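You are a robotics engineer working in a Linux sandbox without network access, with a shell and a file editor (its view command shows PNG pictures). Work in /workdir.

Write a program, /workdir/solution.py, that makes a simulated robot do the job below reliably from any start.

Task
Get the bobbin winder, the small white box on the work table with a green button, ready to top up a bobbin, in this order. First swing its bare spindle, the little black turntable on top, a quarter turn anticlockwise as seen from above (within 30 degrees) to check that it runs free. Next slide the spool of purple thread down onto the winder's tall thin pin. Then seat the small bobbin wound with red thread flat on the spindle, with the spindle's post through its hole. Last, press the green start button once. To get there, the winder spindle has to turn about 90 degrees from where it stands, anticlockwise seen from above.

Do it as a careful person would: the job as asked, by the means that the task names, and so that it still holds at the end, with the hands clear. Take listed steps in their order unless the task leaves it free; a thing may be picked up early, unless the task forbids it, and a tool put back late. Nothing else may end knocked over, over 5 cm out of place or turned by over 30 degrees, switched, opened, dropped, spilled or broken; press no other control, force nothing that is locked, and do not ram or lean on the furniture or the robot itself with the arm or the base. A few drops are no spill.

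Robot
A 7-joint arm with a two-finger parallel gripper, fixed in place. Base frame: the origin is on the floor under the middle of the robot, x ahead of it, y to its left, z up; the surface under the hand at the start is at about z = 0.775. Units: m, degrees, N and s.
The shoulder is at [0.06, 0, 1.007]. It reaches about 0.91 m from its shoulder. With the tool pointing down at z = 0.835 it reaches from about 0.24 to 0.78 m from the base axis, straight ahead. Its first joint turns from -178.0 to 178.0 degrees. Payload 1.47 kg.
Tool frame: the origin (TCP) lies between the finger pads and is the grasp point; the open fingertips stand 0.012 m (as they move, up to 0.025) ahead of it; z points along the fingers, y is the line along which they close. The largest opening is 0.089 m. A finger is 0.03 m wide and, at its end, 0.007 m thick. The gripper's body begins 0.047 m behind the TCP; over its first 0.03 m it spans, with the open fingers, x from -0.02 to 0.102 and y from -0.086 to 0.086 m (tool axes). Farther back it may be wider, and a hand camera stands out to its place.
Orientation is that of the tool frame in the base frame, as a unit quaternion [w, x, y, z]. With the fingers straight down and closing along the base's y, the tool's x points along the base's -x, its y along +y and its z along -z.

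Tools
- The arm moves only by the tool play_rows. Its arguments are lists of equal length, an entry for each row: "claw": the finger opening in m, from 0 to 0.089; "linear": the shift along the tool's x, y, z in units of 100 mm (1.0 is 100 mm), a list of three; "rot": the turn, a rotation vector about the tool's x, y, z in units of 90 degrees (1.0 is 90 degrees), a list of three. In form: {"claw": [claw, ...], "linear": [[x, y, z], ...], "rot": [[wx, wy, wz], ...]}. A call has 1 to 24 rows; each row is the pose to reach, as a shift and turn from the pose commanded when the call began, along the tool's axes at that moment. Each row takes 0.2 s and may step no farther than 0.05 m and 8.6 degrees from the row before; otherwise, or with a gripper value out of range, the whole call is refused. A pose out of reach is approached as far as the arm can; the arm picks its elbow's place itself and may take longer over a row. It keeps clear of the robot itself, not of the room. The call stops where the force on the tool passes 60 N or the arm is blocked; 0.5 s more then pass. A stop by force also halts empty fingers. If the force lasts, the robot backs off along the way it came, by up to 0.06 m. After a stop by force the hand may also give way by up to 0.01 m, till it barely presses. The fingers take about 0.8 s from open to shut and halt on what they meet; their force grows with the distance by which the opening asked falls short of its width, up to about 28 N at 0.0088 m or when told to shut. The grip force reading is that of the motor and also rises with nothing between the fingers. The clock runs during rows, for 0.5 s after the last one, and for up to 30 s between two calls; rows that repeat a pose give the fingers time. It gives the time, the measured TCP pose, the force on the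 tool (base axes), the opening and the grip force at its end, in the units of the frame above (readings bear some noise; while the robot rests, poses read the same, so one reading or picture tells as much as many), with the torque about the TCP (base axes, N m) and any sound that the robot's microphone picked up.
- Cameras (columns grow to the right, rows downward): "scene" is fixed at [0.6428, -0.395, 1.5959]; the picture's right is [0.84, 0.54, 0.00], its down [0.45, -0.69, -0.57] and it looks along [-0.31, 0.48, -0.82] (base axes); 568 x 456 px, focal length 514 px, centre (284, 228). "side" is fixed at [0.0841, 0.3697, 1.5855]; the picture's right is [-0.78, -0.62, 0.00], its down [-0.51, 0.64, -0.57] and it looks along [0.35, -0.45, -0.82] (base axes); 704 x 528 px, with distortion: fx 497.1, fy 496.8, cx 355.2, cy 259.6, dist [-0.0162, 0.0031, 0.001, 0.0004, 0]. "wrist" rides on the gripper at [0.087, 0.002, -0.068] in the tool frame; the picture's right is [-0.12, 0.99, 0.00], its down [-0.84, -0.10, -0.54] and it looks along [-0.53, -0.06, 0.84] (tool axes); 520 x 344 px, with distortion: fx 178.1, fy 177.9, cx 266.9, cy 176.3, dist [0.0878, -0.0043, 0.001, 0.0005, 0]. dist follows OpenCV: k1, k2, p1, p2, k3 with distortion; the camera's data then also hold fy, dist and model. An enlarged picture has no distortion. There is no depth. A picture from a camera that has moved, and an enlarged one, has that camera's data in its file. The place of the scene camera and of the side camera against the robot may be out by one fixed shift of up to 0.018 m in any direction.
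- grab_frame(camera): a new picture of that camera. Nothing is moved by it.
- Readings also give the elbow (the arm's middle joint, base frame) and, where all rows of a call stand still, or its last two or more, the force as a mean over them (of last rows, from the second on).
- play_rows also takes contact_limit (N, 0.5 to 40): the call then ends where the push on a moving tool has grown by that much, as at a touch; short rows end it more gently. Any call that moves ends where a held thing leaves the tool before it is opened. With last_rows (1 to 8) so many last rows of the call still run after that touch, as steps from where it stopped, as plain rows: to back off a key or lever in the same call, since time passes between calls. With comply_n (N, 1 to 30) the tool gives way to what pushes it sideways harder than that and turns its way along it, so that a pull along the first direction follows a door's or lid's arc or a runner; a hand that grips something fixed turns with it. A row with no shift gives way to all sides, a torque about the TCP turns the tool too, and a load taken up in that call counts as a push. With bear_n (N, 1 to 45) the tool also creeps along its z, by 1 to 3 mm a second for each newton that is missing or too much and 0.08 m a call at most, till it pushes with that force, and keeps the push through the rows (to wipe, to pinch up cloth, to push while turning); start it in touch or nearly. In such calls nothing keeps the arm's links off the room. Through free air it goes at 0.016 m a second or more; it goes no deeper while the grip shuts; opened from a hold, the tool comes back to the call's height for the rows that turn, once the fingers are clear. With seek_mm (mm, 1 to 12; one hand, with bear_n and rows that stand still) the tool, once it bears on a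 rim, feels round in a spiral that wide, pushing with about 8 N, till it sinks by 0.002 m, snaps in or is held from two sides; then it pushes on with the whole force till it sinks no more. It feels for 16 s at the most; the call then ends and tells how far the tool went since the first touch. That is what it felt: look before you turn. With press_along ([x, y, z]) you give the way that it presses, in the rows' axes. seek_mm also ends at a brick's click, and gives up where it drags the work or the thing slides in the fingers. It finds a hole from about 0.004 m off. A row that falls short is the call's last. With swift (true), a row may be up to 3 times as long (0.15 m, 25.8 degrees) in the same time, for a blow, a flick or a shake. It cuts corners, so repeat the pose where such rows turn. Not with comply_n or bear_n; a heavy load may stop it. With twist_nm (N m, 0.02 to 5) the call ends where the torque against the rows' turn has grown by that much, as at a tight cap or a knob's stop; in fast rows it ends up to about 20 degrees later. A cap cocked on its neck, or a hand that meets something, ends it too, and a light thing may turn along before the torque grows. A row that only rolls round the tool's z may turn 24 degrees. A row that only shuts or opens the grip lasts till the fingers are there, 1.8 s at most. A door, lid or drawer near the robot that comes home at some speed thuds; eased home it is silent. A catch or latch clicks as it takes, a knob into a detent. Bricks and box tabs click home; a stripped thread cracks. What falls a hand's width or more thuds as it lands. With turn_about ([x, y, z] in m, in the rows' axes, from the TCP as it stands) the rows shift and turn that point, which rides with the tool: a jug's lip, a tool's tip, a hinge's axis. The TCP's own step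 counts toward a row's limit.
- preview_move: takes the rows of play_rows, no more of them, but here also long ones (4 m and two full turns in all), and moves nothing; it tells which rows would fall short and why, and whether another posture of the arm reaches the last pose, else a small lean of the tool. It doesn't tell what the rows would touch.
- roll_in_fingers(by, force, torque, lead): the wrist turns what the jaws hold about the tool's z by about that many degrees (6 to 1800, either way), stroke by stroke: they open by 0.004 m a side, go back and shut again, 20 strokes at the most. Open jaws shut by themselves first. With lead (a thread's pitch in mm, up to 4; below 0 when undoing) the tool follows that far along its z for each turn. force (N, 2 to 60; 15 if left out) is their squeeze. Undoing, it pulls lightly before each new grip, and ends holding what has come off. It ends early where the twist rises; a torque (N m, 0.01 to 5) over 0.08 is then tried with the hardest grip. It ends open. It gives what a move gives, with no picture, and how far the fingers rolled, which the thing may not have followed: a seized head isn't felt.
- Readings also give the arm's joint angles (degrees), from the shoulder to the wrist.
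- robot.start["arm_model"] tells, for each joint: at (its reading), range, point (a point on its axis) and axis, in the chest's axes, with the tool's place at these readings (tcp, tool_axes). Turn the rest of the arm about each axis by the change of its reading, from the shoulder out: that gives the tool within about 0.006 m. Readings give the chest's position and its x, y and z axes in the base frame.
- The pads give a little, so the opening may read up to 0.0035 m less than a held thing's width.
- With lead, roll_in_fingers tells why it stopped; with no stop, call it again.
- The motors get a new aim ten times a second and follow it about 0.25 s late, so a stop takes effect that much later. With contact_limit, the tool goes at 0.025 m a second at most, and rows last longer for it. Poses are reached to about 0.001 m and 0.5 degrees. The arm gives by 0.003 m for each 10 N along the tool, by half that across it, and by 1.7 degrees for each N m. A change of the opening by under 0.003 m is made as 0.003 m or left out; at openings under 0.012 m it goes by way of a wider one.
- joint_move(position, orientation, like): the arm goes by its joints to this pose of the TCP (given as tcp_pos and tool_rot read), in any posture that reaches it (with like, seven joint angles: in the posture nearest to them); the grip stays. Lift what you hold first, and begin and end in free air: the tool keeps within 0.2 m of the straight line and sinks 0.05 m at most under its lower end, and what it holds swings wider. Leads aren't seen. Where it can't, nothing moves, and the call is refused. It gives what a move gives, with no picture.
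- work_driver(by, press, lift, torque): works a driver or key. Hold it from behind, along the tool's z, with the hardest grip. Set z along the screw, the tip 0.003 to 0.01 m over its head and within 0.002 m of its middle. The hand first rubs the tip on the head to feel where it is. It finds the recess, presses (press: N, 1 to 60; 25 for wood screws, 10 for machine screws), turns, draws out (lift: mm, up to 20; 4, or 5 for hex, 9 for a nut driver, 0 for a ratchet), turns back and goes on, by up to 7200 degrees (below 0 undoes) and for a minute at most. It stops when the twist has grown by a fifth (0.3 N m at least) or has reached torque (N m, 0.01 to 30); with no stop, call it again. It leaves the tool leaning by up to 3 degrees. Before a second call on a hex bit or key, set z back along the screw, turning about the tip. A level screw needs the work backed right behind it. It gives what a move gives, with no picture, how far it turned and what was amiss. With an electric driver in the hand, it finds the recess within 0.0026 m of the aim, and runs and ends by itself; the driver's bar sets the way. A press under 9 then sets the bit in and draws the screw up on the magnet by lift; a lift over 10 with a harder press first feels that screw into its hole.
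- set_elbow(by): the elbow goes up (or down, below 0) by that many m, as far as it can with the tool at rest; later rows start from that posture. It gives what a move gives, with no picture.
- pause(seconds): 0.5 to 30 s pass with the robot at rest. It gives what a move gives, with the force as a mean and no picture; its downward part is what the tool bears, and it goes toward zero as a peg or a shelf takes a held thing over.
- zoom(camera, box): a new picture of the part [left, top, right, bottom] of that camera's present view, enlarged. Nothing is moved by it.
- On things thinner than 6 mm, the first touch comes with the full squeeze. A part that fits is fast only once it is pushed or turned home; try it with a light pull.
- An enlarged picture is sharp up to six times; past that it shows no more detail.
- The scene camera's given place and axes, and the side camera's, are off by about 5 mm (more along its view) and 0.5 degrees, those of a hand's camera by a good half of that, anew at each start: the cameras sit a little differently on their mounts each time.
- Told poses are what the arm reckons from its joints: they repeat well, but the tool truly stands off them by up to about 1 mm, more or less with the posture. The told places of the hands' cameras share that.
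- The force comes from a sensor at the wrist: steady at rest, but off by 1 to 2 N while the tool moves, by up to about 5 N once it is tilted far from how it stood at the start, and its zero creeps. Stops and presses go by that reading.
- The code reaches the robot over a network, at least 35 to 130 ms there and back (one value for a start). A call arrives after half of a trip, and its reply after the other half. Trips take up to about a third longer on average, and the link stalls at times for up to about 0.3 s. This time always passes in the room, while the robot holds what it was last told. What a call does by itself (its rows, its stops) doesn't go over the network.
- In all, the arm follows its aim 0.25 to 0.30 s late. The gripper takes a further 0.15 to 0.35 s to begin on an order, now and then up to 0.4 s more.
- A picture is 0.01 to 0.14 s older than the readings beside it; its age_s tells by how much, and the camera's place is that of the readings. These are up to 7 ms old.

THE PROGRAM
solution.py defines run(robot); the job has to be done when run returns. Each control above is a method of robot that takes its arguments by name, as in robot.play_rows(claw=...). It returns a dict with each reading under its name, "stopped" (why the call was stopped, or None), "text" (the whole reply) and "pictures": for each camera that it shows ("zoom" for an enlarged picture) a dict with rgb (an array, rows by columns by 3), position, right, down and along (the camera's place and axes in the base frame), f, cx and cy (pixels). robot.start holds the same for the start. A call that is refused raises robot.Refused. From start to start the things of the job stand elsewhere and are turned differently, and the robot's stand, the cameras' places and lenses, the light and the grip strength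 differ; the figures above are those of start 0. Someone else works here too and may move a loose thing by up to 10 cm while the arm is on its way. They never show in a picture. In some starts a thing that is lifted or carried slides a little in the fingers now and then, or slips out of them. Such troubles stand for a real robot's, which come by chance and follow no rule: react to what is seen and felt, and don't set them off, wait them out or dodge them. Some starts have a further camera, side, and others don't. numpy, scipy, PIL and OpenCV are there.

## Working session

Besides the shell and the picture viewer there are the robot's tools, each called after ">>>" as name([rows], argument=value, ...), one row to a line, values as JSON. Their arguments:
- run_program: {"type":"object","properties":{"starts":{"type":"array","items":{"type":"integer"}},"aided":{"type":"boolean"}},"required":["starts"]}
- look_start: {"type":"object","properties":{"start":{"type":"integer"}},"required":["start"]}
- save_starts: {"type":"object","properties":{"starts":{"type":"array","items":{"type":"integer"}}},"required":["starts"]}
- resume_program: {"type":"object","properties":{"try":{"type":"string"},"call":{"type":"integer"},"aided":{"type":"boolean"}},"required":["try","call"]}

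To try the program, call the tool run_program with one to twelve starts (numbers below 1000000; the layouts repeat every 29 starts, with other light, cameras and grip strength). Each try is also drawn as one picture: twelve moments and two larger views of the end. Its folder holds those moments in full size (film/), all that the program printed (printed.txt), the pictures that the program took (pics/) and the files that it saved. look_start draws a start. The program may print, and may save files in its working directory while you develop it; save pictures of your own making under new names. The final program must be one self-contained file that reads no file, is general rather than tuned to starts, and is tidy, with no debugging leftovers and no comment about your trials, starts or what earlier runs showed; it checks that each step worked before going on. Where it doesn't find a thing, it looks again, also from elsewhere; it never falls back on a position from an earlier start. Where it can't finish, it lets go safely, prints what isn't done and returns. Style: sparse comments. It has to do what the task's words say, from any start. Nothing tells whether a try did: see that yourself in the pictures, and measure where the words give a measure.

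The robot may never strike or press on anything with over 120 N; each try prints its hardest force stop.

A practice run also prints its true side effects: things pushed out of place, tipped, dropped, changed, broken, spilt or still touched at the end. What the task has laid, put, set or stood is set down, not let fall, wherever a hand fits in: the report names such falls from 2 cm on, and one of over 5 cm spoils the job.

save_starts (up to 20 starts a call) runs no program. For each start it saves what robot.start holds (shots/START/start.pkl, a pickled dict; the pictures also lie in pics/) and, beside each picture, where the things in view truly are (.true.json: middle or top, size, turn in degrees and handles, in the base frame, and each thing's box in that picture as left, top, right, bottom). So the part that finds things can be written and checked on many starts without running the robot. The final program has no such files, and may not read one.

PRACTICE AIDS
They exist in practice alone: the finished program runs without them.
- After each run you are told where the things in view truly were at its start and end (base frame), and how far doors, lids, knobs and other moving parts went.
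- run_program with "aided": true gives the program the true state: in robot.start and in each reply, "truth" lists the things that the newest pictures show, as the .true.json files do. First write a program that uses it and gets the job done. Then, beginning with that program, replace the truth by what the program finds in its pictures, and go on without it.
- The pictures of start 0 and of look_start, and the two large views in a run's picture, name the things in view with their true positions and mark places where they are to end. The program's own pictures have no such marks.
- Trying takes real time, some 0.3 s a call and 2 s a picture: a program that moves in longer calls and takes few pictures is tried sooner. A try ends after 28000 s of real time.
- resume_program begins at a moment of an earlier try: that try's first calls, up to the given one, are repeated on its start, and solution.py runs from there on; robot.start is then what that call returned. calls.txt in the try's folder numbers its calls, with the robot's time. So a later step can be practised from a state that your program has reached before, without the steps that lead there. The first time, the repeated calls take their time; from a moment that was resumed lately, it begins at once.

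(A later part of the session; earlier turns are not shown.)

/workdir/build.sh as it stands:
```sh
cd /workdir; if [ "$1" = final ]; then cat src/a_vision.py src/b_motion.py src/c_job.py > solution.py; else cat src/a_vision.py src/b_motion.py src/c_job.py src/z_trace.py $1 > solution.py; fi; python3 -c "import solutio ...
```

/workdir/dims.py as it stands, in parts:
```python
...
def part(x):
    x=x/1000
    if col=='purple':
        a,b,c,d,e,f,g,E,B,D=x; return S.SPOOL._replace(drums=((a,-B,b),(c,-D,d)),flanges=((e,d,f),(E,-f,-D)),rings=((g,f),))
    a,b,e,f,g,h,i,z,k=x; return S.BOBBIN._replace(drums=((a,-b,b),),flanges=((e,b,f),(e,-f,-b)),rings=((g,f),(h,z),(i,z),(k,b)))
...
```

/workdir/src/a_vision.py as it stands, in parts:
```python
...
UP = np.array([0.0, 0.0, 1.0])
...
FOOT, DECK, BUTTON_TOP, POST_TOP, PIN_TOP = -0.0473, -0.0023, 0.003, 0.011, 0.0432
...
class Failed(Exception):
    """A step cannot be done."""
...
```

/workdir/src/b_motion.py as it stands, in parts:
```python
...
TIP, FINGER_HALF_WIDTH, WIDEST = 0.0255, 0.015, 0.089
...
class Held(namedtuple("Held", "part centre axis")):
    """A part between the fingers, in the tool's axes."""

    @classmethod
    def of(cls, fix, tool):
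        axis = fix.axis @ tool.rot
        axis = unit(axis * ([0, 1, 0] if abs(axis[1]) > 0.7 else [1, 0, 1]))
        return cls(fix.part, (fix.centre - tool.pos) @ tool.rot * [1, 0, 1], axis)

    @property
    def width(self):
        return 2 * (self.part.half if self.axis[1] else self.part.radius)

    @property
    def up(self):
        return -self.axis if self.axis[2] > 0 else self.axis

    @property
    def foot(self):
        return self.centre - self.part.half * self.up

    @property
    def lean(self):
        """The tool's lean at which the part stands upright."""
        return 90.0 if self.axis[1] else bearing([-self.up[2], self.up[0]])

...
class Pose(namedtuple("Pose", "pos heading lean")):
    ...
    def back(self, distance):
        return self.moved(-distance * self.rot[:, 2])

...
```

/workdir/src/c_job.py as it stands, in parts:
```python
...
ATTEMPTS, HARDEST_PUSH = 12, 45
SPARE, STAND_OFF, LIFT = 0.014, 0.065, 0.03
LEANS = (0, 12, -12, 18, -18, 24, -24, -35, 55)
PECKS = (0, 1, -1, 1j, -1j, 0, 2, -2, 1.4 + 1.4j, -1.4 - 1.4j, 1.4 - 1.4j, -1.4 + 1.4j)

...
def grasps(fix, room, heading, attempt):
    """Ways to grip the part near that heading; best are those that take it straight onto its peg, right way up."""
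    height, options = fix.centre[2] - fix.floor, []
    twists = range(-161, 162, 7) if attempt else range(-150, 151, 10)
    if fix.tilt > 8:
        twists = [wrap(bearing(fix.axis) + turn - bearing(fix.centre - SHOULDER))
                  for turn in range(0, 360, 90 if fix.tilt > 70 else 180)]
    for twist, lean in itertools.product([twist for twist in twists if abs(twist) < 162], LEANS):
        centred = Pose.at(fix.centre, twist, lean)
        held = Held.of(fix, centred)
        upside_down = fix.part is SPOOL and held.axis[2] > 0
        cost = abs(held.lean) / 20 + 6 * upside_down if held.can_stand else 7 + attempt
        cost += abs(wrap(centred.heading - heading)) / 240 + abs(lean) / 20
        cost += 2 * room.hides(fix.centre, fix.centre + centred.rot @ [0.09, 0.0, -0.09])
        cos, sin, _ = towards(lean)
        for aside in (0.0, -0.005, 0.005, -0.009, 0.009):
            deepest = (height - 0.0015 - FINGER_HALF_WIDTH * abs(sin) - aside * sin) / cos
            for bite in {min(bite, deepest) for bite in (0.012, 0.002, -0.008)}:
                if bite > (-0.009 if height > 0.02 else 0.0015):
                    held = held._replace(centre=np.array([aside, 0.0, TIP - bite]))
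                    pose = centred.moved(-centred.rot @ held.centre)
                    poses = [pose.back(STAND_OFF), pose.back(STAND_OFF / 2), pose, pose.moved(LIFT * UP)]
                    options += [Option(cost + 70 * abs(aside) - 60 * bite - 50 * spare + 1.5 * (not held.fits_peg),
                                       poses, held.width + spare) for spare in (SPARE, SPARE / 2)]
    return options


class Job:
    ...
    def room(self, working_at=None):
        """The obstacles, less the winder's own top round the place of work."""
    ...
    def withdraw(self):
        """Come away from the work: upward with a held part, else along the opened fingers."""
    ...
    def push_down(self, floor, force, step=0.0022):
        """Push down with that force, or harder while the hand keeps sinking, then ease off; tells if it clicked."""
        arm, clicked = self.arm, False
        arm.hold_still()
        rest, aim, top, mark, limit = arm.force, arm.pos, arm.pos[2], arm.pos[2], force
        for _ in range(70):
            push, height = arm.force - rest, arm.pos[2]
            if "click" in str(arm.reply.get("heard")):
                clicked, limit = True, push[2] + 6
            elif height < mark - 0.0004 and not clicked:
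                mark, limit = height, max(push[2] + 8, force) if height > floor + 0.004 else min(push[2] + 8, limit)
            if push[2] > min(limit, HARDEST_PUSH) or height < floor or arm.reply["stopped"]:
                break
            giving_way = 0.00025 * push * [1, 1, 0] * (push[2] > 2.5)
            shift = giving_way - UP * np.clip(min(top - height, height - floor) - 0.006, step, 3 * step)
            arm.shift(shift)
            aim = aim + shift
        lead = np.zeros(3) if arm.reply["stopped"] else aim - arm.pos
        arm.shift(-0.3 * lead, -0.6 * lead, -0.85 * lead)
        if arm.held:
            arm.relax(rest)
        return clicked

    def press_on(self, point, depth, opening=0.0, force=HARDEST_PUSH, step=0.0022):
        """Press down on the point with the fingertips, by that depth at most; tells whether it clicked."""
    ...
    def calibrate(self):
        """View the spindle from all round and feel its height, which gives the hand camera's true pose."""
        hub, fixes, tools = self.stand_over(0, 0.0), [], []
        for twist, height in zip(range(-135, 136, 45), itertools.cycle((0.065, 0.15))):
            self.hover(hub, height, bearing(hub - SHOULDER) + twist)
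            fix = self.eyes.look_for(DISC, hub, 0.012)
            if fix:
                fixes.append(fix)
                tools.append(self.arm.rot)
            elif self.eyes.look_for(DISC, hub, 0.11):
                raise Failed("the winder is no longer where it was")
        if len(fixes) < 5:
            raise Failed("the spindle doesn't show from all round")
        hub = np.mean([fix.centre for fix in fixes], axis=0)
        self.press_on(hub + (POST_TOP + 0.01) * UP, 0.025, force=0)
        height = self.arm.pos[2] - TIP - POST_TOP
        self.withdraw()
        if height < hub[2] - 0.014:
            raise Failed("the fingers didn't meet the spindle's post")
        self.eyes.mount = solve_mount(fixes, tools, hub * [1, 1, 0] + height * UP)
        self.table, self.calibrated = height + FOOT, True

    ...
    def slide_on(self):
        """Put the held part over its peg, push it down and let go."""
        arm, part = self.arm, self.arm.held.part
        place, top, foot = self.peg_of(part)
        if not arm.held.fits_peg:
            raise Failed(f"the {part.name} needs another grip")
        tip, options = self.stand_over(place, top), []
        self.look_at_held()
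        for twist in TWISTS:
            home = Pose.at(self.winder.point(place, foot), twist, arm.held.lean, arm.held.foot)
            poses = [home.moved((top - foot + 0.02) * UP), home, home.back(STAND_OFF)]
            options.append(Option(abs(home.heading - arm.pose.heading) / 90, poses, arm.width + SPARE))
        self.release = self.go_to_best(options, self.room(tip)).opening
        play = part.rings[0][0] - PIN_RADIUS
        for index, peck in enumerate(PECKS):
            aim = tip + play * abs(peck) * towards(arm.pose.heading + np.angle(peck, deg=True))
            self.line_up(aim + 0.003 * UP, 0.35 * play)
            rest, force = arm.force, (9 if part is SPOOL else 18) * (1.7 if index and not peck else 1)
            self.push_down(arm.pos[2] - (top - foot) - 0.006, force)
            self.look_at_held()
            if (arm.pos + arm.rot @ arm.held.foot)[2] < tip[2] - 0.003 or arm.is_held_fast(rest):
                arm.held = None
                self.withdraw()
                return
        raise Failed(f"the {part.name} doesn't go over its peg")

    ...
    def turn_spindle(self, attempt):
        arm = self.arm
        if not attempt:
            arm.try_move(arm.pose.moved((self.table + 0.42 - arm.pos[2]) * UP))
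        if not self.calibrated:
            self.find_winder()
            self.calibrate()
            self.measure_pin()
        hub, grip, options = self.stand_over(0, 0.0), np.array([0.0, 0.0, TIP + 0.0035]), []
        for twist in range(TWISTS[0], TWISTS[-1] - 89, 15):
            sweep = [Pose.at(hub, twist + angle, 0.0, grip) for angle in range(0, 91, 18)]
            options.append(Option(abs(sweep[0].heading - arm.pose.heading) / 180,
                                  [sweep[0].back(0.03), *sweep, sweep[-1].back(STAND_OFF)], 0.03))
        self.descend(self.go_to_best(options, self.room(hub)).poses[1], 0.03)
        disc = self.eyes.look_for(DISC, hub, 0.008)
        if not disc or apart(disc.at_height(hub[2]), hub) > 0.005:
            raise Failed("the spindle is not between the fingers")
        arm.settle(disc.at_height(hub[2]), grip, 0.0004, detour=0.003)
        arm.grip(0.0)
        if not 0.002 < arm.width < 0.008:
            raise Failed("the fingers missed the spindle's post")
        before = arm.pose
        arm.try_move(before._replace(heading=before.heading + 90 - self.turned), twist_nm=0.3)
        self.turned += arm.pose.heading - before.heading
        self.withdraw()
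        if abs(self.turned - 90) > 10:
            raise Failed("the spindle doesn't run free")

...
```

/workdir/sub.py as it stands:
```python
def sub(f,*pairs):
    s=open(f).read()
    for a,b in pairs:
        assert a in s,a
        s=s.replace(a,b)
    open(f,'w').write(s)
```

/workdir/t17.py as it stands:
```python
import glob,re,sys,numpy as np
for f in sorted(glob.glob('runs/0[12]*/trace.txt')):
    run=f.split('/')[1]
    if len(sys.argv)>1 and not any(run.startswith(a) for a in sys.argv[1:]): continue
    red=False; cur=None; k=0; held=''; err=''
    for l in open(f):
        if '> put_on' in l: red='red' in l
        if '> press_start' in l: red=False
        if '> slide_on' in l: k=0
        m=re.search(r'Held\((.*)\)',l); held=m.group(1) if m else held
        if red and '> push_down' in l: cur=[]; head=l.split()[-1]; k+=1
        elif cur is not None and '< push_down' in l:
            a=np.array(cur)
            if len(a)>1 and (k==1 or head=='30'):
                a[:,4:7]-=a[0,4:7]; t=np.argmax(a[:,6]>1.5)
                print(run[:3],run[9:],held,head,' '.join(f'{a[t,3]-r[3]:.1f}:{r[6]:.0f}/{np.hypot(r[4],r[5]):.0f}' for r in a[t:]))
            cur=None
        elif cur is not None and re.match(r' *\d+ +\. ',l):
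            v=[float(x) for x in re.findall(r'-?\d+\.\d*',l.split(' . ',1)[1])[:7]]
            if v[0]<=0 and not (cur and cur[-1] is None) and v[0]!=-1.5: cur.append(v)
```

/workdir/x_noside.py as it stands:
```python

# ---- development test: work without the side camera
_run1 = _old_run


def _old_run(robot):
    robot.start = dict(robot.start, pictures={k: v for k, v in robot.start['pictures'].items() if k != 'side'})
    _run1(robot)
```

View /workdir/pics/m.png

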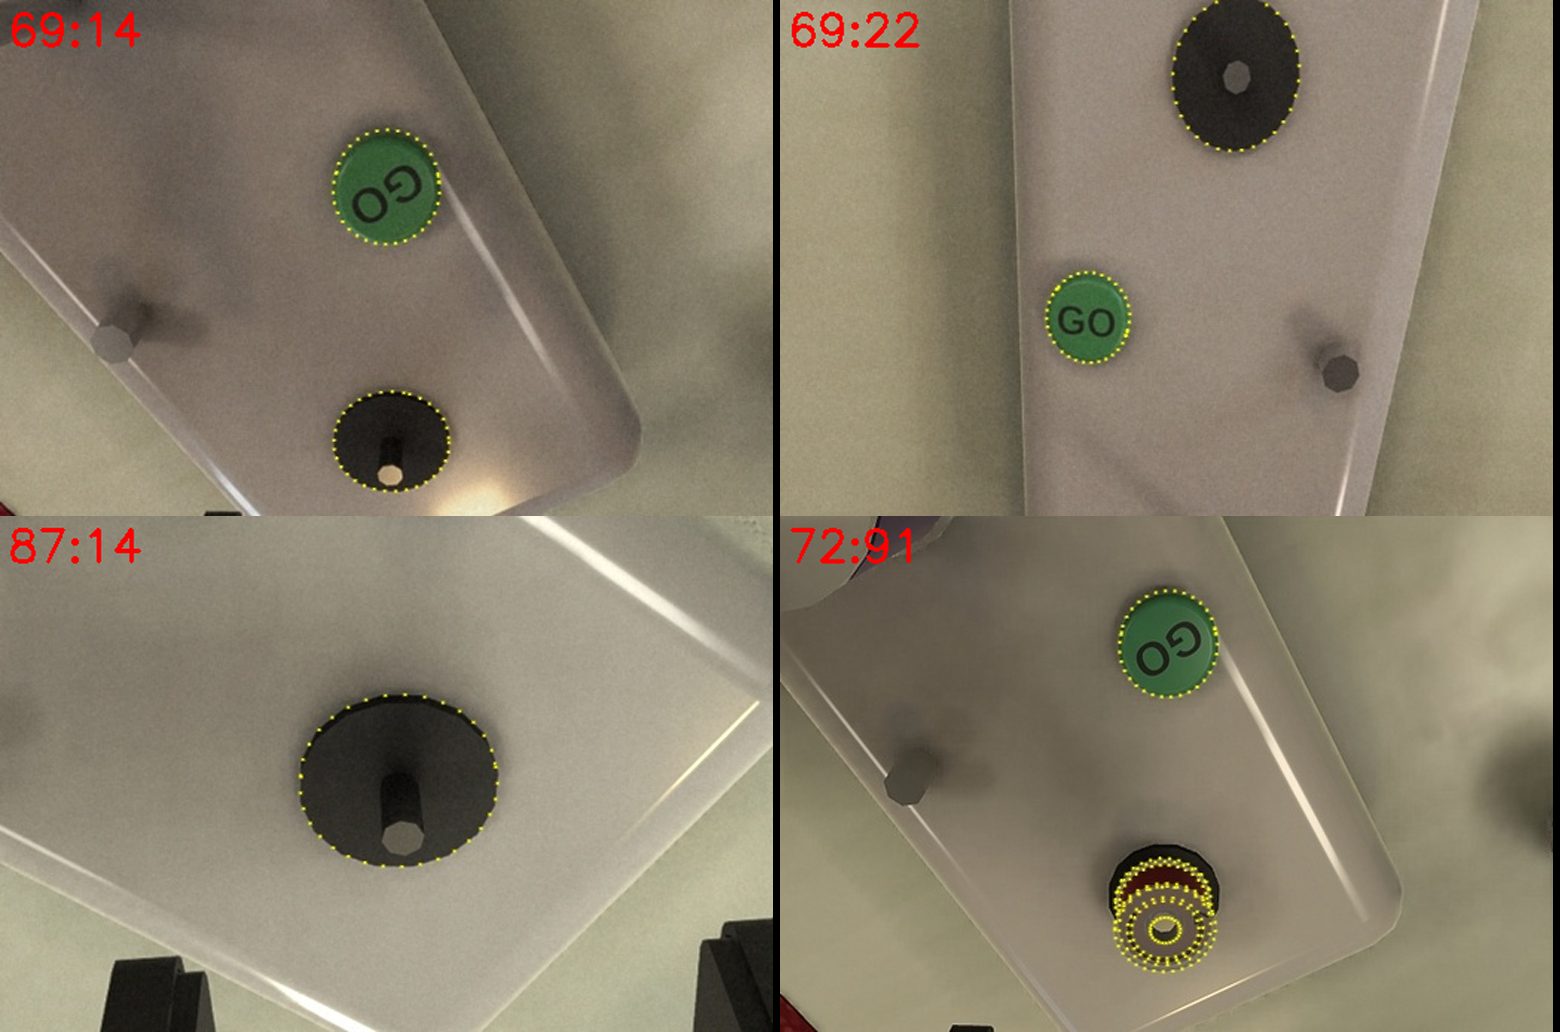

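```bash
cd /workdir && cat > e_tmp.py <<'EOF'
from sub import sub
sub('src/c_job.py',
('''        self.press_on(hub + (POST_TOP + 0.01) * UP, 0.025, force=0)
        height = self.arm.pos[2] - TIP - POST_TOP
        self.withdraw()
        if height < hub[2] - 0.014:
            raise Failed("the fingers didn't meet the spindle's post")
''','''        self.press_on(hub + (DECK + 0.012) * UP, 0.028, ASTRIDE, force=4)
        height = self.arm.pos[2] - TIP_ASTRIDE - DECK
        self.withdraw()
        if abs(height - hub[2]) > 0.014:
            raise Failed("the fingers didn't meet the winder's top")
'''),
("SPARE, STAND_OFF, LIFT = 0.014, 0.065, 0.03\n","SPARE, STAND_OFF, LIFT = 0.014, 0.065, 0.03\nASTRIDE, TIP_ASTRIDE = 0.034, 0.0246  # the opening that clears the spindle's disc, and the fingers' length at it\n"),
("sweep[-1].back(STAND_OFF)], 0.03))","sweep[-1].back(STAND_OFF)], ASTRIDE))"),
("self.room(hub)).poses[1], 0.03)","self.room(hub)).poses[1], ASTRIDE)"))
EOF
python3 e_tmp.py; bash build.sh x_noside.py; grep -h "solve_mount" runs/02[25]_start{69,72,60,87,91,68}/trace.txt 2>/dev/null | cut -c1-150
```

```text
1430 solution.py
  50   - solve_mount list7 list7 = [[ 6.1 -0.6 -4.2  2.   4.3  0.3], [553.8 439.3 786.6]]  
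  50   - solve_mount list7 list7 = [[ 6.7 -0.7 -0.1  1.3  2.4  0.2], [554.1 439.1 782.3]]  
  48   - solve_mount list7 list7 = [[-0.9  2.8 -1.   2.  -0.6 -0.6], [509.4 504.5 783.3]]  
  48   - solve_mount list7 list7 = [[-0.9  2.7 -0.7  1.4 -0.5 -0.7], [509.4 504.5 782.9]]  
  50   - solve_mount list7 list7 = [[-0.4 -1.6 -3.1  2.5  1.5  0.4], [444.3 548.2 789.7]]  
  49   - solve_mount list7 list7 = [[-0.5 -2.4 -1.9 -2.5  0.5  0.3], [444.3 548.1 788.8]]  
  51   - solve_mount list7 list7 = [[-3.8 -3.2  2.1  2.  -3.6  0.8], [641.9 -44.2 795.6]]  
  51   - solve_mount list7 list7 = [[ 0.8 -0.1 -2.9  1.6  3.1  0.1], [637.8 -84.  788.7]]  
  52   - solve_mount list7 list7 = [[-0.5  1.3 -3.2 -1.8 -1.  -0.2], [631.6 -44.  782.6]]  
  52   - solve_mount list7 list7 = [[-0.5  1.7 -3.1  0.1 -2.2 -0.3], [631.6 -44.1 782.9]]  
```

>>> run_program(starts=[69,72,88,90,92,93], aided=true)

```text
start 69: the program ran to its end; ended at 507 s after 341 calls; force stops 0; side effects: none; picture: runs/026_start69/film.png
truly, at the start (base frame, m): winder spindle middle [0.554, 0.439, 0.786], turned to -0.0 degrees (shut 0.0, open 360.0); thread spool middle [0.239, 0.576, 0.766], turned -174.0 degrees; winder spool pin top [0.62, 0.371, 0.784], turned -136.0 degrees; wound bobbin middle [0.399, 0.492, 0.745], turned 29.0 degrees; winder bobbin seat top [0.554, 0.439, 0.786], turned -136.0 degrees; winder start button middle [0.566, 0.388, 0.787], slid to -0.0 (shut 0.0, open 0.003); snap stud middle [0.164, 0.652, 0.745], turned -118.0 degrees; snap stud middle [0.194, 0.636, 0.745], turned -118.0 degrees; snap press lever middle [0.385, 0.571, 0.968], turned to -0.0 degrees (shut 0.0, open 50.0); stud dish middle [0.187, 0.659, 0.745], turned -118.0 degrees;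 snap stud middle [0.18, 0.681, 0.745], turned -118.0 degrees; thread spool middle [0.278, 0.603, 0.766], turned -107.0 degrees; snap stud middle [0.209, 0.666, 0.745], turned -118.0 degrees; card blank middle [0.115, 0.767, 0.739], turned -159.0 degrees; thread spool middle [0.307, 0.652, 0.766], turned -145.0 degrees; press ram middle [0.412, 0.573, 0.86], slid to -0.0 (shut 0.0, open 0.024)
truly, at the end (base frame, m): winder spindle middle [0.554, 0.441, 0.786], turned to 85.6 degrees (shut 0.0, open 360.0); thread spool middle [0.62, 0.373, 0.811], turned 159.0 degrees; winder spool pin top [0.62, 0.372, 0.784], turned -136.0 degrees; wound bobbin middle [0.554, 0.441, 0.792], turned 27.0 degrees; winder bobbin seat top [0.554, 0.441, 0.786], turned -136.0 degrees; winder start button middle [0.566, 0.39, 0.787], slid to -0.0 (shut 0.0, open 0.003); snap press lever middle [0.385, 0.571, 0.968], turned to -0.0 degrees (shut 0.0, open 50.0); lid middle [0.52, 0.11, 0.855], turned -137.0 degrees; bead jar middle [0.52, 0.11, 0.813], turned -137.0 degrees
truly, parts that move: winder spindle turns from 0 (shut) to 360 (open) degrees: -0 at the start, -0.1 to 91.8 on the way, 85.6 at the end; winder start button slides from 0 (shut) to 3 (open) mm: -0 at the start, -0 to 3 on the way, -0 at the end; snap press lever turns from 0 (shut) to 50 (open) degrees: -0 at the start, -0 to -0 on the way, -0 at the end; press ram slides from 0 (shut) to 24 (open) mm: -0 at the start, -0 to -0 on the way, -0 at the end; sewing machine foot lever turns from 0 (shut) to 55 (open) degrees: 0.8 at the start, 0.8 to 0.8 on the way, 0.8 at the end
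The winder is ready and started.
END calls 341 pictures 80

start 72: the program ran to its end; ended at 747 s after 447 calls; force stops 0; side effects: none; picture: runs/026_start72/film.png
truly, at the start (base frame, m): winder spindle middle [0.509, 0.504, 0.783], turned to -0.0 degrees (shut 0.0, open 360.0); thread spool middle [0.325, 0.213, 0.763], turned -141.0 degrees; winder spool pin top [0.581, 0.442, 0.781], turned -131.0 degrees; wound bobbin middle [0.042, 0.446, 0.742], turned -47.0 degrees; winder bobbin seat top [0.509, 0.504, 0.783], turned -131.0 degrees; winder start button middle [0.526, 0.455, 0.783], slid to -0.0 (shut 0.0, open 0.003); snap press lever middle [0.329, 0.62, 0.965], turned to -0.0 degrees (shut 0.0, open 50.0); press ram middle [0.355, 0.624, 0.857], slid to -0.0 (shut 0.0, open 0.024)
truly, at the end (base frame, m): winder spindle middle [0.509, 0.504, 0.783], turned to 89.5 degrees (shut 0.0, open 360.0); thread spool middle [0.581, 0.444, 0.808], turned -93.0 degrees; winder spool pin top [0.581, 0.443, 0.781], turned -131.0 degrees; wound bobbin middle [0.509, 0.504, 0.789], turned -100.0 degrees; winder bobbin seat top [0.509, 0.504, 0.783], turned -131.0 degrees; winder start button middle [0.525, 0.455, 0.783], slid to -0.0 (shut 0.0, open 0.003); snap press lever middle [0.329, 0.62, 0.965], turned to -0.0 degrees (shut 0.0, open 50.0); lid middle [0.514, 0.118, 0.852], turned -150.0 degrees
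truly, parts that move: winder spindle turns from 0 (shut) to 360 (open) degrees: -0 at the start, -0 to 89.7 on the way, 89.5 at the end; winder start button slides from 0 (shut) to 3 (open) mm: -0 at the start, -0 to 3 on the way, -0 at the end; snap press lever turns from 0 (shut) to 50 (open) degrees: -0 at the start, -0 to -0 on the way, -0 at the end; press ram slides from 0 (shut) to 24 (open) mm: -0 at the start, -0 to -0 on the way, -0 at the end
Trying to slide the spool onto the pin: the purple spool slipped out of the fingers.
Trying to seat the bobbin: the red bobbin slipped out of the fingers.
Trying to seat the bobbin: the red bobbin needs another grip.
The winder is ready and started.
END calls 447 pictures 125

start 88: the program ran to its end; ended at 481 s after 307 calls; force stops 0; side effects: none; picture: runs/026_start88/film.png
truly, at the start (base frame, m): winder spindle middle [0.631, -0.153, 0.789], turned to -0.0 degrees (shut 0.0, open 360.0); thread spool middle [0.388, -0.201, 0.768], turned 74.0 degrees; winder spool pin top [0.621, -0.247, 0.786], turned 174.0 degrees; wound bobbin middle [0.515, 0.028, 0.747], turned -162.0 degrees; winder bobbin seat top [0.631, -0.153, 0.788], turned 174.0 degrees; winder start button middle [0.599, -0.194, 0.789], slid to -0.0 (shut 0.0, open 0.003); bobbin winder plug middle [0.494, -0.394, 0.806], turned 84.0 degrees; lid middle [0.288, -0.399, 0.857], turned -179.0 degrees; bead jar middle [0.288, -0.399, 0.815], turned -179.0 degrees; bobbin winder cord middle [0.621, -0.375, 0.783]; bobbin winder middle [0.626, -0.197, 0.786], turned 174.0 degrees; thread spool middle [0.544, -0.078, 0.768], turned 32.0 degrees; cream hoop middle [0.383, -0.543, 0.777], turned -114.0 degrees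; bead dish middle [0.634, -0.504, 0.787], turned -155.0 degrees; snap press lever middle [0.624, 0.062, 0.97], turned to -0.0 degrees (shut 0.0, open 50.0); press ram middle [0.642, 0.042, 0.863], slid to -0.0 (shut 0.0, open 0.024)
truly, at the end (base frame, m): winder spindle middle [0.632, -0.153, 0.789], turned to 90.3 degrees (shut 0.0, open 360.0); thread spool middle [0.622, -0.248, 0.813], turned 78.0 degrees; winder spool pin top [0.621, -0.247, 0.786], turned 174.0 degrees; wound bobbin middle [0.632, -0.153, 0.794], turned 172.0 degrees; winder bobbin seat top [0.632, -0.153, 0.788], turned 174.0 degrees; winder start button middle [0.6, -0.195, 0.789], slid to -0.0 (shut 0.0, open 0.003); snap press lever middle [0.624, 0.062, 0.97], turned to -0.0 degrees (shut 0.0, open 50.0); press ram middle [0.642, 0.042, 0.863], slid to -0.0 (shut 0.0, open 0.024); thread spool middle [0.544, -0.078, 0.768], turned 32.0 degrees
truly, parts that move: winder spindle turns from 0 (shut) to 360 (open) degrees: -0 at the start, -0 to 90.4 on the way, 90.3 at the end; winder start button slides from 0 (shut) to 3 (open) mm: -0 at the start, -0 to 3 on the way, -0 at the end; snap press lever turns from 0 (shut) to 50 (open) degrees: -0 at the start, -0 to -0 on the way, -0 at the end; press ram slides from 0 (shut) to 24 (open) mm: -0 at the start, -0 to -0 on the way, -0 at the end; sewing machine foot lever turns from 0 (shut) to 55 (open) degrees: 0.8 at the start, 0.8 to 0.8 on the way, 0.8 at the end
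Trying to slide the spool onto the pin: the purple spool is no longer where it was.
The winder is ready and started.
END calls 307 pictures 83

start 90: the program ran to its end; ended at 462 s after 305 calls; force stops 0; side effects: none; picture: runs/026_start90/film.png
truly, at the start (base frame, m): winder spindle middle [0.65, -0.042, 0.788], turned to -0.0 degrees (shut 0.0, open 360.0); thread spool middle [0.379, 0.225, 0.768], turned -140.0 degrees; winder spool pin top [0.655, -0.137, 0.786], turned -177.0 degrees; wound bobbin middle [0.608, 0.053, 0.747], turned 101.0 degrees; winder bobbin seat top [0.65, -0.042, 0.788], turned -177.0 degrees; winder start button middle [0.625, -0.089, 0.788], slid to -0.0 (shut 0.0, open 0.003); lid middle [0.345, -0.306, 0.857], turned -147.0 degrees; bead jar middle [0.345, -0.306, 0.814], turned -147.0 degrees; bobbin winder plug middle [0.554, -0.303, 0.806], turned 93.0 degrees; thread spool middle [0.551, 0.017, 0.768], turned 42.0 degrees; snap press lever middle [0.608, 0.168, 0.97], turned to -0.0 degrees (shut 0.0, open 50.0); bobbin winder middle [0.652, -0.087, 0.786], turned -177.0 degrees; press ram middle [0.629, 0.152, 0.862], slid to -0.0 (shut 0.0, open 0.024); bobbin winder cord middle [0.676, -0.263, 0.782]
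truly, at the end (base frame, m): winder spindle middle [0.65, -0.042, 0.788], turned to 93.0 degrees (shut 0.0, open 360.0); thread spool middle [0.656, -0.136, 0.813], turned -137.0 degrees; winder spool pin top [0.655, -0.137, 0.786], turned -177.0 degrees; wound bobbin middle [0.65, -0.042, 0.794], turned 86.0 degrees; winder bobbin seat top [0.65, -0.042, 0.788], turned -177.0 degrees; winder start button middle [0.626, -0.089, 0.788], slid to -0.0 (shut 0.0, open 0.003); snap press lever middle [0.608, 0.168, 0.97], turned to -0.0 degrees (shut 0.0, open 50.0); press ram middle [0.629, 0.152, 0.862], slid to -0.0 (shut 0.0, open 0.024); lid middle [0.345, -0.306, 0.857], turned -147.0 degrees; thread spool middle [0.551, 0.017, 0.768], turned 42.0 degrees
truly, parts that move: winder spindle turns from 0 (shut) to 360 (open) degrees: -0 at the start, -0 to 93.3 on the way, 93 at the end; winder start button slides from 0 (shut) to 3 (open) mm: -0 at the start, -0 to 3 on the way, -0 at the end; snap press lever turns from 0 (shut) to 50 (open) degrees: -0 at the start, -0 to -0 on the way, -0 at the end; press ram slides from 0 (shut) to 24 (open) mm: -0 at the start, -0 to -0 on the way, -0 at the end
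The winder is ready and started.
END calls 305 pictures 94

start 92: the program ran to its end; ended at 734 s after 476 calls; force stops 0; side effects: none; picture: runs/026_start92/film.png
truly, at the start (base frame, m): winder spindle middle [0.64, 0.012, 0.797], turned to -0.0 degrees (shut 0.0, open 360.0); thread spool middle [0.478, -0.028, 0.776], turned -25.0 degrees; winder spool pin top [0.646, -0.083, 0.794], turned -177.0 degrees; wound bobbin middle [0.385, 0.407, 0.755], turned 129.0 degrees; winder bobbin seat top [0.64, 0.012, 0.796], turned -177.0 degrees; winder start button middle [0.616, -0.035, 0.797], slid to -0.0 (shut 0.0, open 0.003); lid middle [0.364, -0.292, 0.865], turned 157.0 degrees; bobbin winder plug middle [0.545, -0.249, 0.814], turned 93.0 degrees; bead jar middle [0.364, -0.292, 0.823], turned 157.0 degrees; thread spool middle [0.542, 0.071, 0.776], turned 42.0 degrees; bobbin winder cord middle [0.667, -0.209, 0.791]; bobbin winder middle [0.643, -0.033, 0.794], turned -177.0 degrees; snap press lever middle [0.598, 0.222, 0.978], turned to -0.0 degrees (shut 0.0, open 50.0); cream hoop middle [0.476, -0.416, 0.785], turned -69.0 degrees
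truly, at the end (base frame, m): winder spindle middle [0.639, 0.012, 0.797], turned to 88.2 degrees (shut 0.0, open 360.0); thread spool middle [0.646, -0.082, 0.821], turned -34.0 degrees; winder spool pin top [0.646, -0.083, 0.794], turned -176.0 degrees; wound bobbin middle [0.64, 0.012, 0.802], turned 120.0 degrees; winder bobbin seat top [0.639, 0.012, 0.796], turned -176.0 degrees; winder start button middle [0.615, -0.035, 0.797], slid to -0.0 (shut 0.0, open 0.003); snap press lever middle [0.598, 0.222, 0.978], turned to -0.0 degrees (shut 0.0, open 50.0); press ram middle [0.619, 0.206, 0.871], slid to -0.0 (shut 0.0, open 0.024); thread spool middle [0.542, 0.071, 0.776], turned 42.0 degrees; lid middle [0.364, -0.292, 0.865], turned 157.0 degrees; bobbin winder plug middle [0.545, -0.249, 0.814], turned 93.0 degrees
truly, parts that move: winder spindle turns from 0 (shut) to 360 (open) degrees: -0 at the start, -0 to 89.8 on the way, 88.2 at the end; winder start button slides from 0 (shut) to 3 (open) mm: -0 at the start, -0 to 3 on the way, -0 at the end; snap press lever turns from 0 (shut) to 50 (open) degrees: -0 at the start, -0 to -0 on the way, -0 at the end; press ram slides from 0 (shut) to 24 (open) mm: -0 at the start, -0 to -0 on the way, -0 at the end; sewing machine foot lever turns from 0 (shut) to 55 (open) degrees: 0.8 at the start, 0.8 to 0.8 on the way, 0.8 at the end
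Trying to seat the bobbin: the red bobbin slipped out of the fingers.
Trying to seat the bobbin: the red bobbin is no longer where it was.
Trying to seat the bobbin: the red bobbin slipped out of the fingers.
The winder is ready and started.
END calls 476 pictures 163

start 93: the program ran to its end; ended at 485 s after 312 calls; force stops 0; side effects: none; picture: runs/026_start93/film.png
truly, at the start (base frame, m): winder spindle middle [0.554, 0.451, 0.796], turned to -0.0 degrees (shut 0.0, open 360.0); thread spool middle [0.424, 0.314, 0.776], turned -85.0 degrees; winder spool pin top [0.617, 0.379, 0.794], turned -139.0 degrees; wound bobbin middle [0.252, 0.482, 0.755], turned 127.0 degrees; winder bobbin seat top [0.554, 0.451, 0.796], turned -139.0 degrees; winder start button middle [0.563, 0.399, 0.797], slid to -0.0 (shut 0.0, open 0.003); lid middle [0.467, 0.042, 0.865], turned -175.0 degrees; bead jar middle [0.467, 0.042, 0.823], turned -175.0 degrees; cream hoop middle [0.633, -0.029, 0.785], turned -57.0 degrees; bobbin winder plug middle [0.638, 0.186, 0.814], turned 131.0 degrees
truly, at the end (base frame, m): winder spindle middle [0.555, 0.452, 0.796], turned to 88.6 degrees (shut 0.0, open 360.0); thread spool middle [0.617, 0.38, 0.821], turned -83.0 degrees; winder spool pin top [0.617, 0.379, 0.794], turned -139.0 degrees; wound bobbin middle [0.555, 0.452, 0.802], turned 118.0 degrees; winder bobbin seat top [0.555, 0.452, 0.796], turned -139.0 degrees; winder start button middle [0.564, 0.4, 0.797], slid to -0.0 (shut 0.0, open 0.003); snap press lever middle [0.393, 0.592, 0.978], turned to -0.0 degrees (shut 0.0, open 50.0); lid middle [0.467, 0.042, 0.865], turned -175.0 degrees
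truly, parts that move: winder spindle turns from 0 (shut) to 360 (open) degrees: -0 at the start, -0 to 90.2 on the way, 88.6 at the end; winder start button slides from 0 (shut) to 3 (open) mm: -0 at the start, -0 to 3 on the way, -0 at the end; snap press lever turns from 0 (shut) to 50 (open) degrees: -0 at the start, -0 to -0 on the way, -0 at the end; press ram slides from 0 (shut) to 24 (open) mm: -0 at the start, -0 to -0 on the way, -0 at the end; sewing machine foot lever turns from 0 (shut) to 55 (open) degrees: 0.8 at the start, 0.8 to 0.8 on the way, 0.8 at the end; sewing machine presser foot slides from 0 (shut) to 18 (open) mm: 0.3 at the start, 0.3 to 0.3 on the way, 0.3 at the end
The winder is ready and started.
END calls 312 pictures 70
```

```bash
cd /workdir && rm -rf src_v4; cp -r src src_v4; for r in runs/026*; do echo $r; grep -A8 "solve_mount" $r/trace.txt | grep "solve_mount\|see_winder" | cut -c1-150| sed 's/ \+/ /g'; grep -c "> push_down" $r/trace.txt; grep "< look_at_seat" $r/trace.txt | sed 's/ \+/ /g'; done; python3 t17.py 025 026 | cut -c1-300; grep -B22 solve_mount runs/026_start69/trace.txt | cut -c1-120
```

```text
runs/026_start69
 77 - solve_mount list7 list7 [553.3 438.3 786.1] = [ 6.4 -0.3 -4.1 3.9 3.9 0.1] 
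 82 - see_winder #22 [557.6 420.6 784. ] 0.05 = True [556.03, 441.16, 786.1] 0.9985 42.96 pin -0.0000-0.0950j 
5
 189 < look_at_seat = Fix(purple [621.6 372. 810.5] tilt 0.2 m0.75 #49 err[ 0.6 -0. -0.5]) 
 280 < look_at_seat = Fix(red [554.4 441. 800.4] tilt 2.3 m0.81 #78 err[-0.6 -0. -0.6]) 
 310 < look_at_seat = Fix(red [553.8 440.9 791.8] tilt 1.1 m0.79 #79 err[-0.2 -0.1 -0.2]) 
runs/026_start72
 73 - solve_mount list7 list7 [509.2 504.9 783.4] = [-0.8 2.9 -1.2 2.4 -0.9 -0.7] 
 78 - see_winder #21 [520.2 479.8 784.8] 0.05 = False False 
4
 225 < look_at_seat = Fix(purple [581.4 443.8 808.2] tilt 0.2 m0.75 #66 err[ 0.4 -0.2 0.2]) 
 414 < look_at_seat = Fix(red [508.9 504.2 790. ] tilt 0.6 m0.72 #124 err[-0.1 0.2 1. ]) 
runs/026_start88
 74 - solve_mount list7 list7 [ 631. -152.2 788.5] = [ 0.4 -0.4 -1.8 -0.9 0.3 -0. ] 
 79 - see_winder #21 [ 615.7 -172.3 789.1] 0.05 = True [631.31, -152.08, 788.5] 0.9973 -6.13 pin -0.0000-0.0950j 
4
 211 < look_at_seat = Fix(purple [ 622.4 -248.4 812.7] tilt 0.0 m0.79 #61 err[ 0.4 -0.4 -0.3]) 
 278 < look_at_seat = Fix(red [ 631.7 -152. 794.1] tilt 0.4 m0.84 #82 err[-0.3 1. 0.1]) 
runs/026_start90
 77 - solve_mount list7 list7 [650.8 -42. 788.6] = [-4.8 1. 3.2 -3.9 -3.8 -0.1] 
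 82 - see_winder #22 [636. -70.9 794.4] 0.05 = False False 
4
 178 < look_at_seat = Fix(purple [ 656. -136.3 813.5] tilt 0.1 m0.75 #48 err[ 0. -0.3 0.5]) 
 273 < look_at_seat = Fix(red [650.5 -42.4 794.9] tilt 0.1 m0.84 #93 err[ 0.5 -0.4 0.9]) 
runs/026_start92
 74 - solve_mount list7 list7 [639.2 12.4 796.2] = [ 3.2 1.8 -2.8 -5.4 0. -0.3] 
 79 - see_winder #21 [631.6 -9.2 795. ] 0.05 = True [639.99, 11.88, 796.2] 0.9965 3.12 pin -0.0000-0.0950j 
5
 171 < look_at_seat = Fix(purple [645.4 -83. 820.5] tilt 0.2 m0.76 #46 err[-0.6 -1. -0.5]) 
 423 < look_at_seat = Fix(red [639.2 11.9 809.1] tilt 2.0 m0.82 #161 err[-0.8 -0.1 0.1]) 
 448 < look_at_seat = Fix(red [638.7 12.1 801.5] tilt 0.9 m0.80 #162 err[-1.3 0.1 -0.5]) 
runs/026_start93
 74 - solve_mount list7 list7 [554.6 451. 796.3] = [ 0.3 -0.5 -2.4 -1.5 -1.2 0.3] 
 79 - see_winder #21 [558.2 426.3 794.5] 0.05 = True [555.29, 451.62, 796.3] 0.9955 40.55 pin -0.0000-0.0950j 
5
 171 < look_at_seat = Fix(purple [616.9 379.8 820.6] tilt 0.1 m0.77 #46 err[ 0.9 -0.2 -0.4]) 
 256 < look_at_seat = Fix(red [555.1 451.6 804.1] tilt 2.0 m0.82 #68 err[ 0.1 -0.4 0.1]) 
 284 < look_at_seat = Fix(red [555.4 452. 802. ] tilt 1.8 m0.81 #69 err[ 0.4 0. -0. ]) 
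025 60 [-0.1, 0.0, 21.42] 0.0 18 0.0:2/1 1.7:4/1 2.9:4/1 5.1:4/1 7.1:4/1 9.3:4/1 10.1:6/2 10.2:9/1 10.2:12/3 10.2:14/4
025 68 [6.05, 0.0, 22.79] -12.3 18 0.0:2/0 0.1:6/2 0.1:10/4 0.2:12/3
025 69 [-9.74, 0.0, 23.51] -0.0 18 0.0:5/2 0.0:7/3 0.2:9/2 0.5:12/3 0.8:14/2 1.1:16/2 1.5:18/3 1.9:20/3 2.1:23/3 2.4:25/2 3.7:26/2 4.7:27/2 6.7:27/1 8.5:27/1 10.0:28/1 10.9:29/1 11.0:32/3 11.0:35/4 11.1:38/2
025 72 [-0.18, -0.0, 20.71] 0.1 18 0.0:3/2 0.1:6/3 0.2:7/2 0.5:9/3 0.8:11/3 1.1:13/1 1.3:15/3 2.1:17/1 2.3:20/3 2.6:22/2 2.8:23/2 3.5:25/3 5.7:25/2 7.8:25/2 9.4:26/0 11.1:26/0 11.1:29/2 11.1:32/4 11.4:34/3 11.6:36/4 12.4:37/2 12.5:40/2 12.5:43/2
025 87 [0.36, 0.0, 21.08] -0.0 18 0.0:2/0 1.5:4/0 3.2:4/1 5.3:4/1 7.7:4/1 9.5:4/1 10.0:7/1 10.0:9/2 10.3:14/5 10.5:16/5 11.4:17/2 12.8:18/2 12.9:21/2 13.0:24/4 13.0:26/3
025 91 [-0.4, -0.0, 21.47] 0.0 18 0.0:4/1 0.4:6/0 1.5:8/1 2.5:9/1 5.0:9/2 7.5:9/2 9.0:9/0 9.9:10/1 9.9:15/3 9.9:18/5 9.9:20/3
026 69 [-9.31, 0.0, 22.03] -0.3 18 0.0:5/3 0.0:8/3 0.2:10/2 0.6:12/2 0.8:14/3 1.0:16/3 1.3:18/3 1.5:20/1 2.7:22/2 3.7:22/2 5.1:23/1 6.5:24/1 8.7:24/1 10.6:24/1 12.6:24/1 13.3:26/0
026 72 [-0.16, 0.0, 18.56] 0.1 18 0.0:6/3 0.0:8/1 0.3:10/2 0.7:13/3 0.8:14/3 1.1:16/1 1.5:18/2 1.7:20/3 2.1:22/2 2.5:24/3 3.2:26/4 5.1:25/1 7.5:25/1 9.2:25/0 10.6:27/1 10.6:29/2 10.6:32/2 10.7:34/4
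026 88 [4.74, 0.0, 22.78] -11.7 18 0.0:3/0 2.4:3/1 3.5:3/1 6.1:3/1 8.6:3/1 8.6:8/3 8.7:10/2 8.7:13/4
026 90 [-5.58, 0.0, 23.91] 0.3 18 0.0:2/0 1.3:3/1 3.5:3/1 5.5:3/1 8.2:3/1 10.0:3/1 10.1:7/2 10.1:10/2 10.1:13/2
026 92 [-0.79, 0.0, 24.19] -0.1 18 0.0:5/2 0.3:8/2 0.6:9/2 1.1:12/2 1.7:14/2 2.2:17/4 3.3:19/2 4.6:19/1 6.6:19/0 8.1:20/0 10.7:20/2 12.7:20/1 14.8:20/1
026 93 [-0.34, -0.0, 17.95] 0.3 18 0.0:5/2 0.0:7/2 0.0:9/2 0.3:12/2 0.5:14/3 0.9:15/2 1.1:18/3 1.4:19/2 1.8:22/4 2.0:24/1 2.3:26/3 2.5:28/3 2.9:30/2 3.9:32/3 5.6:32/0 7.8:32/0 9.2:33/1 9.2:36/3 9.3:38/3 9.3:41/3 9.4:43/3 9.4:3/3
  58   - go_to_best list84 = Opt(0.00 Pose([551.6 446.5 846. ] h177 l0.0) w40) clear 2.69 j[  27   49   25   69  -20   6
  59   - locate #21 dark [551.6 446.5 781. ] 0.012 = Fix(dark [561.3 439.7 781.5] tilt 0.0 m0.89 #21 err[ 7.3  0.7 -4.5]
  59   > press_on [553.3 438.3 791.2] 0.028 0.034
  63    - go_to_best list21 = Opt(0.17 Pose([553.3 438.3 844.7] h162 l0.0) w34) clear 1.21 j[  27   47   22   72  -18   
  63    - settle [553.3 438.3 819.7] [ 0.  0. 25.] 0.001 = None [-0.15, -0.01, 0.04] 
  64    > push_down 0.7887 4 0.0022
  66     . -2.2 [553.  438.7 817.2] [ 0.1  0.1 -0.2] 0.0339 
  67     . -2.2 [552.8 438.6 815. ] [ 0.  -0.1  0.1] 0.0339 
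  68     . -2.2 [553.  438.5 813. ] [-0.1 -0.  -0.2] 0.0339 
  69     . -2.2 [552.9 438.8 811.1] [ 0.   0.1 -0.1] 0.0339 
  70     . -2.2 [552.7 438.6 809. ] [ 0.2  0.  -0.3] 0.0339 
  71     . -4.0 [553.1 439.2 808.4] [-0.9 -0.9  3.7] 0.0344 
  72     ~ spindle -0.0 -137.0 bobbin 29.0 [0.0, 0.11, -0.04]
  72     . -4.6 [554.5 440.1 808. ] [-1.7 -1.4  9.9] 0.0339 
  73     . -5.0 [554.5 440.2 807.9] [-2.3 -2.5 15.7] 0.0347 
  74     . -5.1 [554.6 440.3 807.6] [-3.9 -3.7 22.8] 0.036 
  75     ~ spindle -0.1 -137.0 bobbin 29.0 [0.0, 0.05, 0.0]
  75     ! play_rows stopped in row 2: the held thing left the tool; the commanded pose is now the measured one None [0.
  75     . -5.4 [554.7 440.1 809. ] [-1.4 -1.   3.2] 0.0296 
  76     . -0.0 [555.  441.1 808.4] [0.1 0.5 2.6] 0.0344 
  76    < push_down  = False  
  76   < press_on  = False  
  77   - solve_mount list7 list7 [553.3 438.3 786.1] = [ 6.4 -0.3 -4.1  3.9  3.9  0.1]  
```

```bash
cd /workdir && cat > e_tmp.py <<'EOF'
from sub import sub
sub('src/c_job.py',
('''                mark, limit = height, max(push[2] + 8, force) if height > floor + 0.004 else min(push[2] + 8, limit)
''','''                mark, harder = height, push[2] + min(force, 8)
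                limit = max(harder, force) if height > floor + 0.004 else min(harder, limit)
'''),
("ASTRIDE, force=4)","ASTRIDE, force=2, step=0.0012)"),
("self.push_down(arm.pos[2] - (top - foot) - 0.006, force)","self.push_down(arm.pos[2] - (top - foot) + arm.held.overhang - 0.006, force)"))
sub('src/b_motion.py',
('''    @property
    def fits_peg(self):
        """Whether it can go onto a peg like this: not seen end on, and with the fingertips hardly below it."""
        return -42 < self.lean < 32 and (self.foot - TIP * UP) @ self.up + FINGER_HALF_WIDTH * abs(self.up[0]) < 0.006
''','''    @property
    def overhang(self):
        """How far the fingertips reach below the upright part."""
        return max(0.0, (self.foot - TIP * UP) @ self.up + FINGER_HALF_WIDTH * abs(self.up[0]))

    @property
    def fits_peg(self):
        return -42 < self.lean < 32 and self.overhang < 0.006
'''))
EOF
python3 e_tmp.py; bash build.sh; cat t19.py; python3 t19.py 022_start68 114 | head -30
```

```text
1427 solution.py
from t12 import *
fix,room=case(sys.argv[1],int(sys.argv[2])); print(fix.centre*1000,room.table); best={}
for o in S.grasps(fix,room,0,1):
    cs=[room.clearance(p,o.opening) for p in o.poses]; r=min(cs); k=(round(o.poses[0].heading),o.poses[0].lean)
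    if r==0: r=-.01
    if k not in best or r>best[k][0]: best[k]=(r,o,int(np.argmin(cs)))
for k,(r,o,i) in sorted(best.items(),key=lambda x:-x[1][0])[:6]:
    print('  ',k,f'{o.cost:.1f} {r:.2f}',i,why(room,o.poses[i],o.opening))
[541.2 149.2 741.8] 0.7353167702654929
   (164, -24) 3.3 0.18 2 table box1 4.02 | box0 0.18 [564.4 160.9  12.1] | arm [134, 152] low 236
   (178, -12) 1.5 0.01 3 table box0 9.00 | box9 0.01 [521.9 172.4 325.8] | arm [119, 119] low 285
   (136, -18) 2.2 -0.00 3 table box0 9.00 | box9 -0.00 [521.3 186.3 317.9] | arm [84, 98] low 286
   (-88, -24) 4.9 -0.00 2 table box1 3.94 | box3 -0.00 [609.9 139.4  68.1] | arm [84, 122] low 256
   (80, 12) 1.3 -0.00 2 table box1 4.25 | box3 -0.00 [609.9 139.4  68.1] | arm [83, 107] low 263
   (-144, -12) 1.3 -0.01 2 table box1 4.25 | box0 0.00 [564.9 136.6  12.1] | arm [121, 131] low 255
```

```bash
cd /workdir && cat > e_tmp.py <<'EOF'
from sub import sub
sub('src/c_job.py',
("for aside in (0.0, -0.005, 0.005, -0.009, 0.009):","for aside in (0.0, -0.005, 0.005, -0.009, 0.009) + (-0.012, 0.012) * (attempt > 1):"))
EOF
python3 e_tmp.py; bash build.sh; sed -i 's/S.grasps(fix,room,0,1)/S.grasps(fix,room,0,2)/' t19.py; for n in 114 145 176; do python3 t19.py 022_start68 $n | head -4; done
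```

```text
1427 solution.py
[541.2 149.2 741.8] 0.7353167702654929
   (-18, 55) 7.5 1.71 2 table box1 2.90 | box0 1.71 [563.  166.7  14.1] | arm [159, 186] low 207
   (-25, 55) 7.5 1.46 2 table box1 2.90 | box0 1.46 [563.  166.7  14.1] | arm [156, 183] low 205
   (-32, 55) 7.5 1.25 2 table box1 2.90 | box3 1.25 [538.3 250.2  62.6] | arm [154, 180] low 204
[541.4 149.2 741.7] 0.7353167702654929
   (-18, 55) 7.5 1.67 2 table box1 2.86 | box0 1.67 [561.7 167.   12. ] | arm [157, 184] low 207
   (-25, 55) 7.5 1.38 2 table box1 2.86 | box0 1.38 [561.7 167.   12. ] | arm [155, 182] low 205
   (-32, 55) 7.5 1.23 2 table box1 2.86 | box0 1.23 [561.9 162.5   9.7] | arm [153, 179] low 204
[541.5 149.3 741.8] 0.7353167702654929
   (-18, 55) 7.5 1.60 2 table box1 2.87 | box0 1.60 [562.5 166.4  13.5] | arm [157, 182] low 207
   (-25, 55) 7.5 1.21 2 table box1 2.87 | box0 1.21 [563.1 164.3  14.4] | arm [155, 180] low 205
   (-32, 55) 7.5 1.00 2 table box1 2.87 | box0 1.00 [563.1 164.3  14.4] | arm [153, 178] low 204
```

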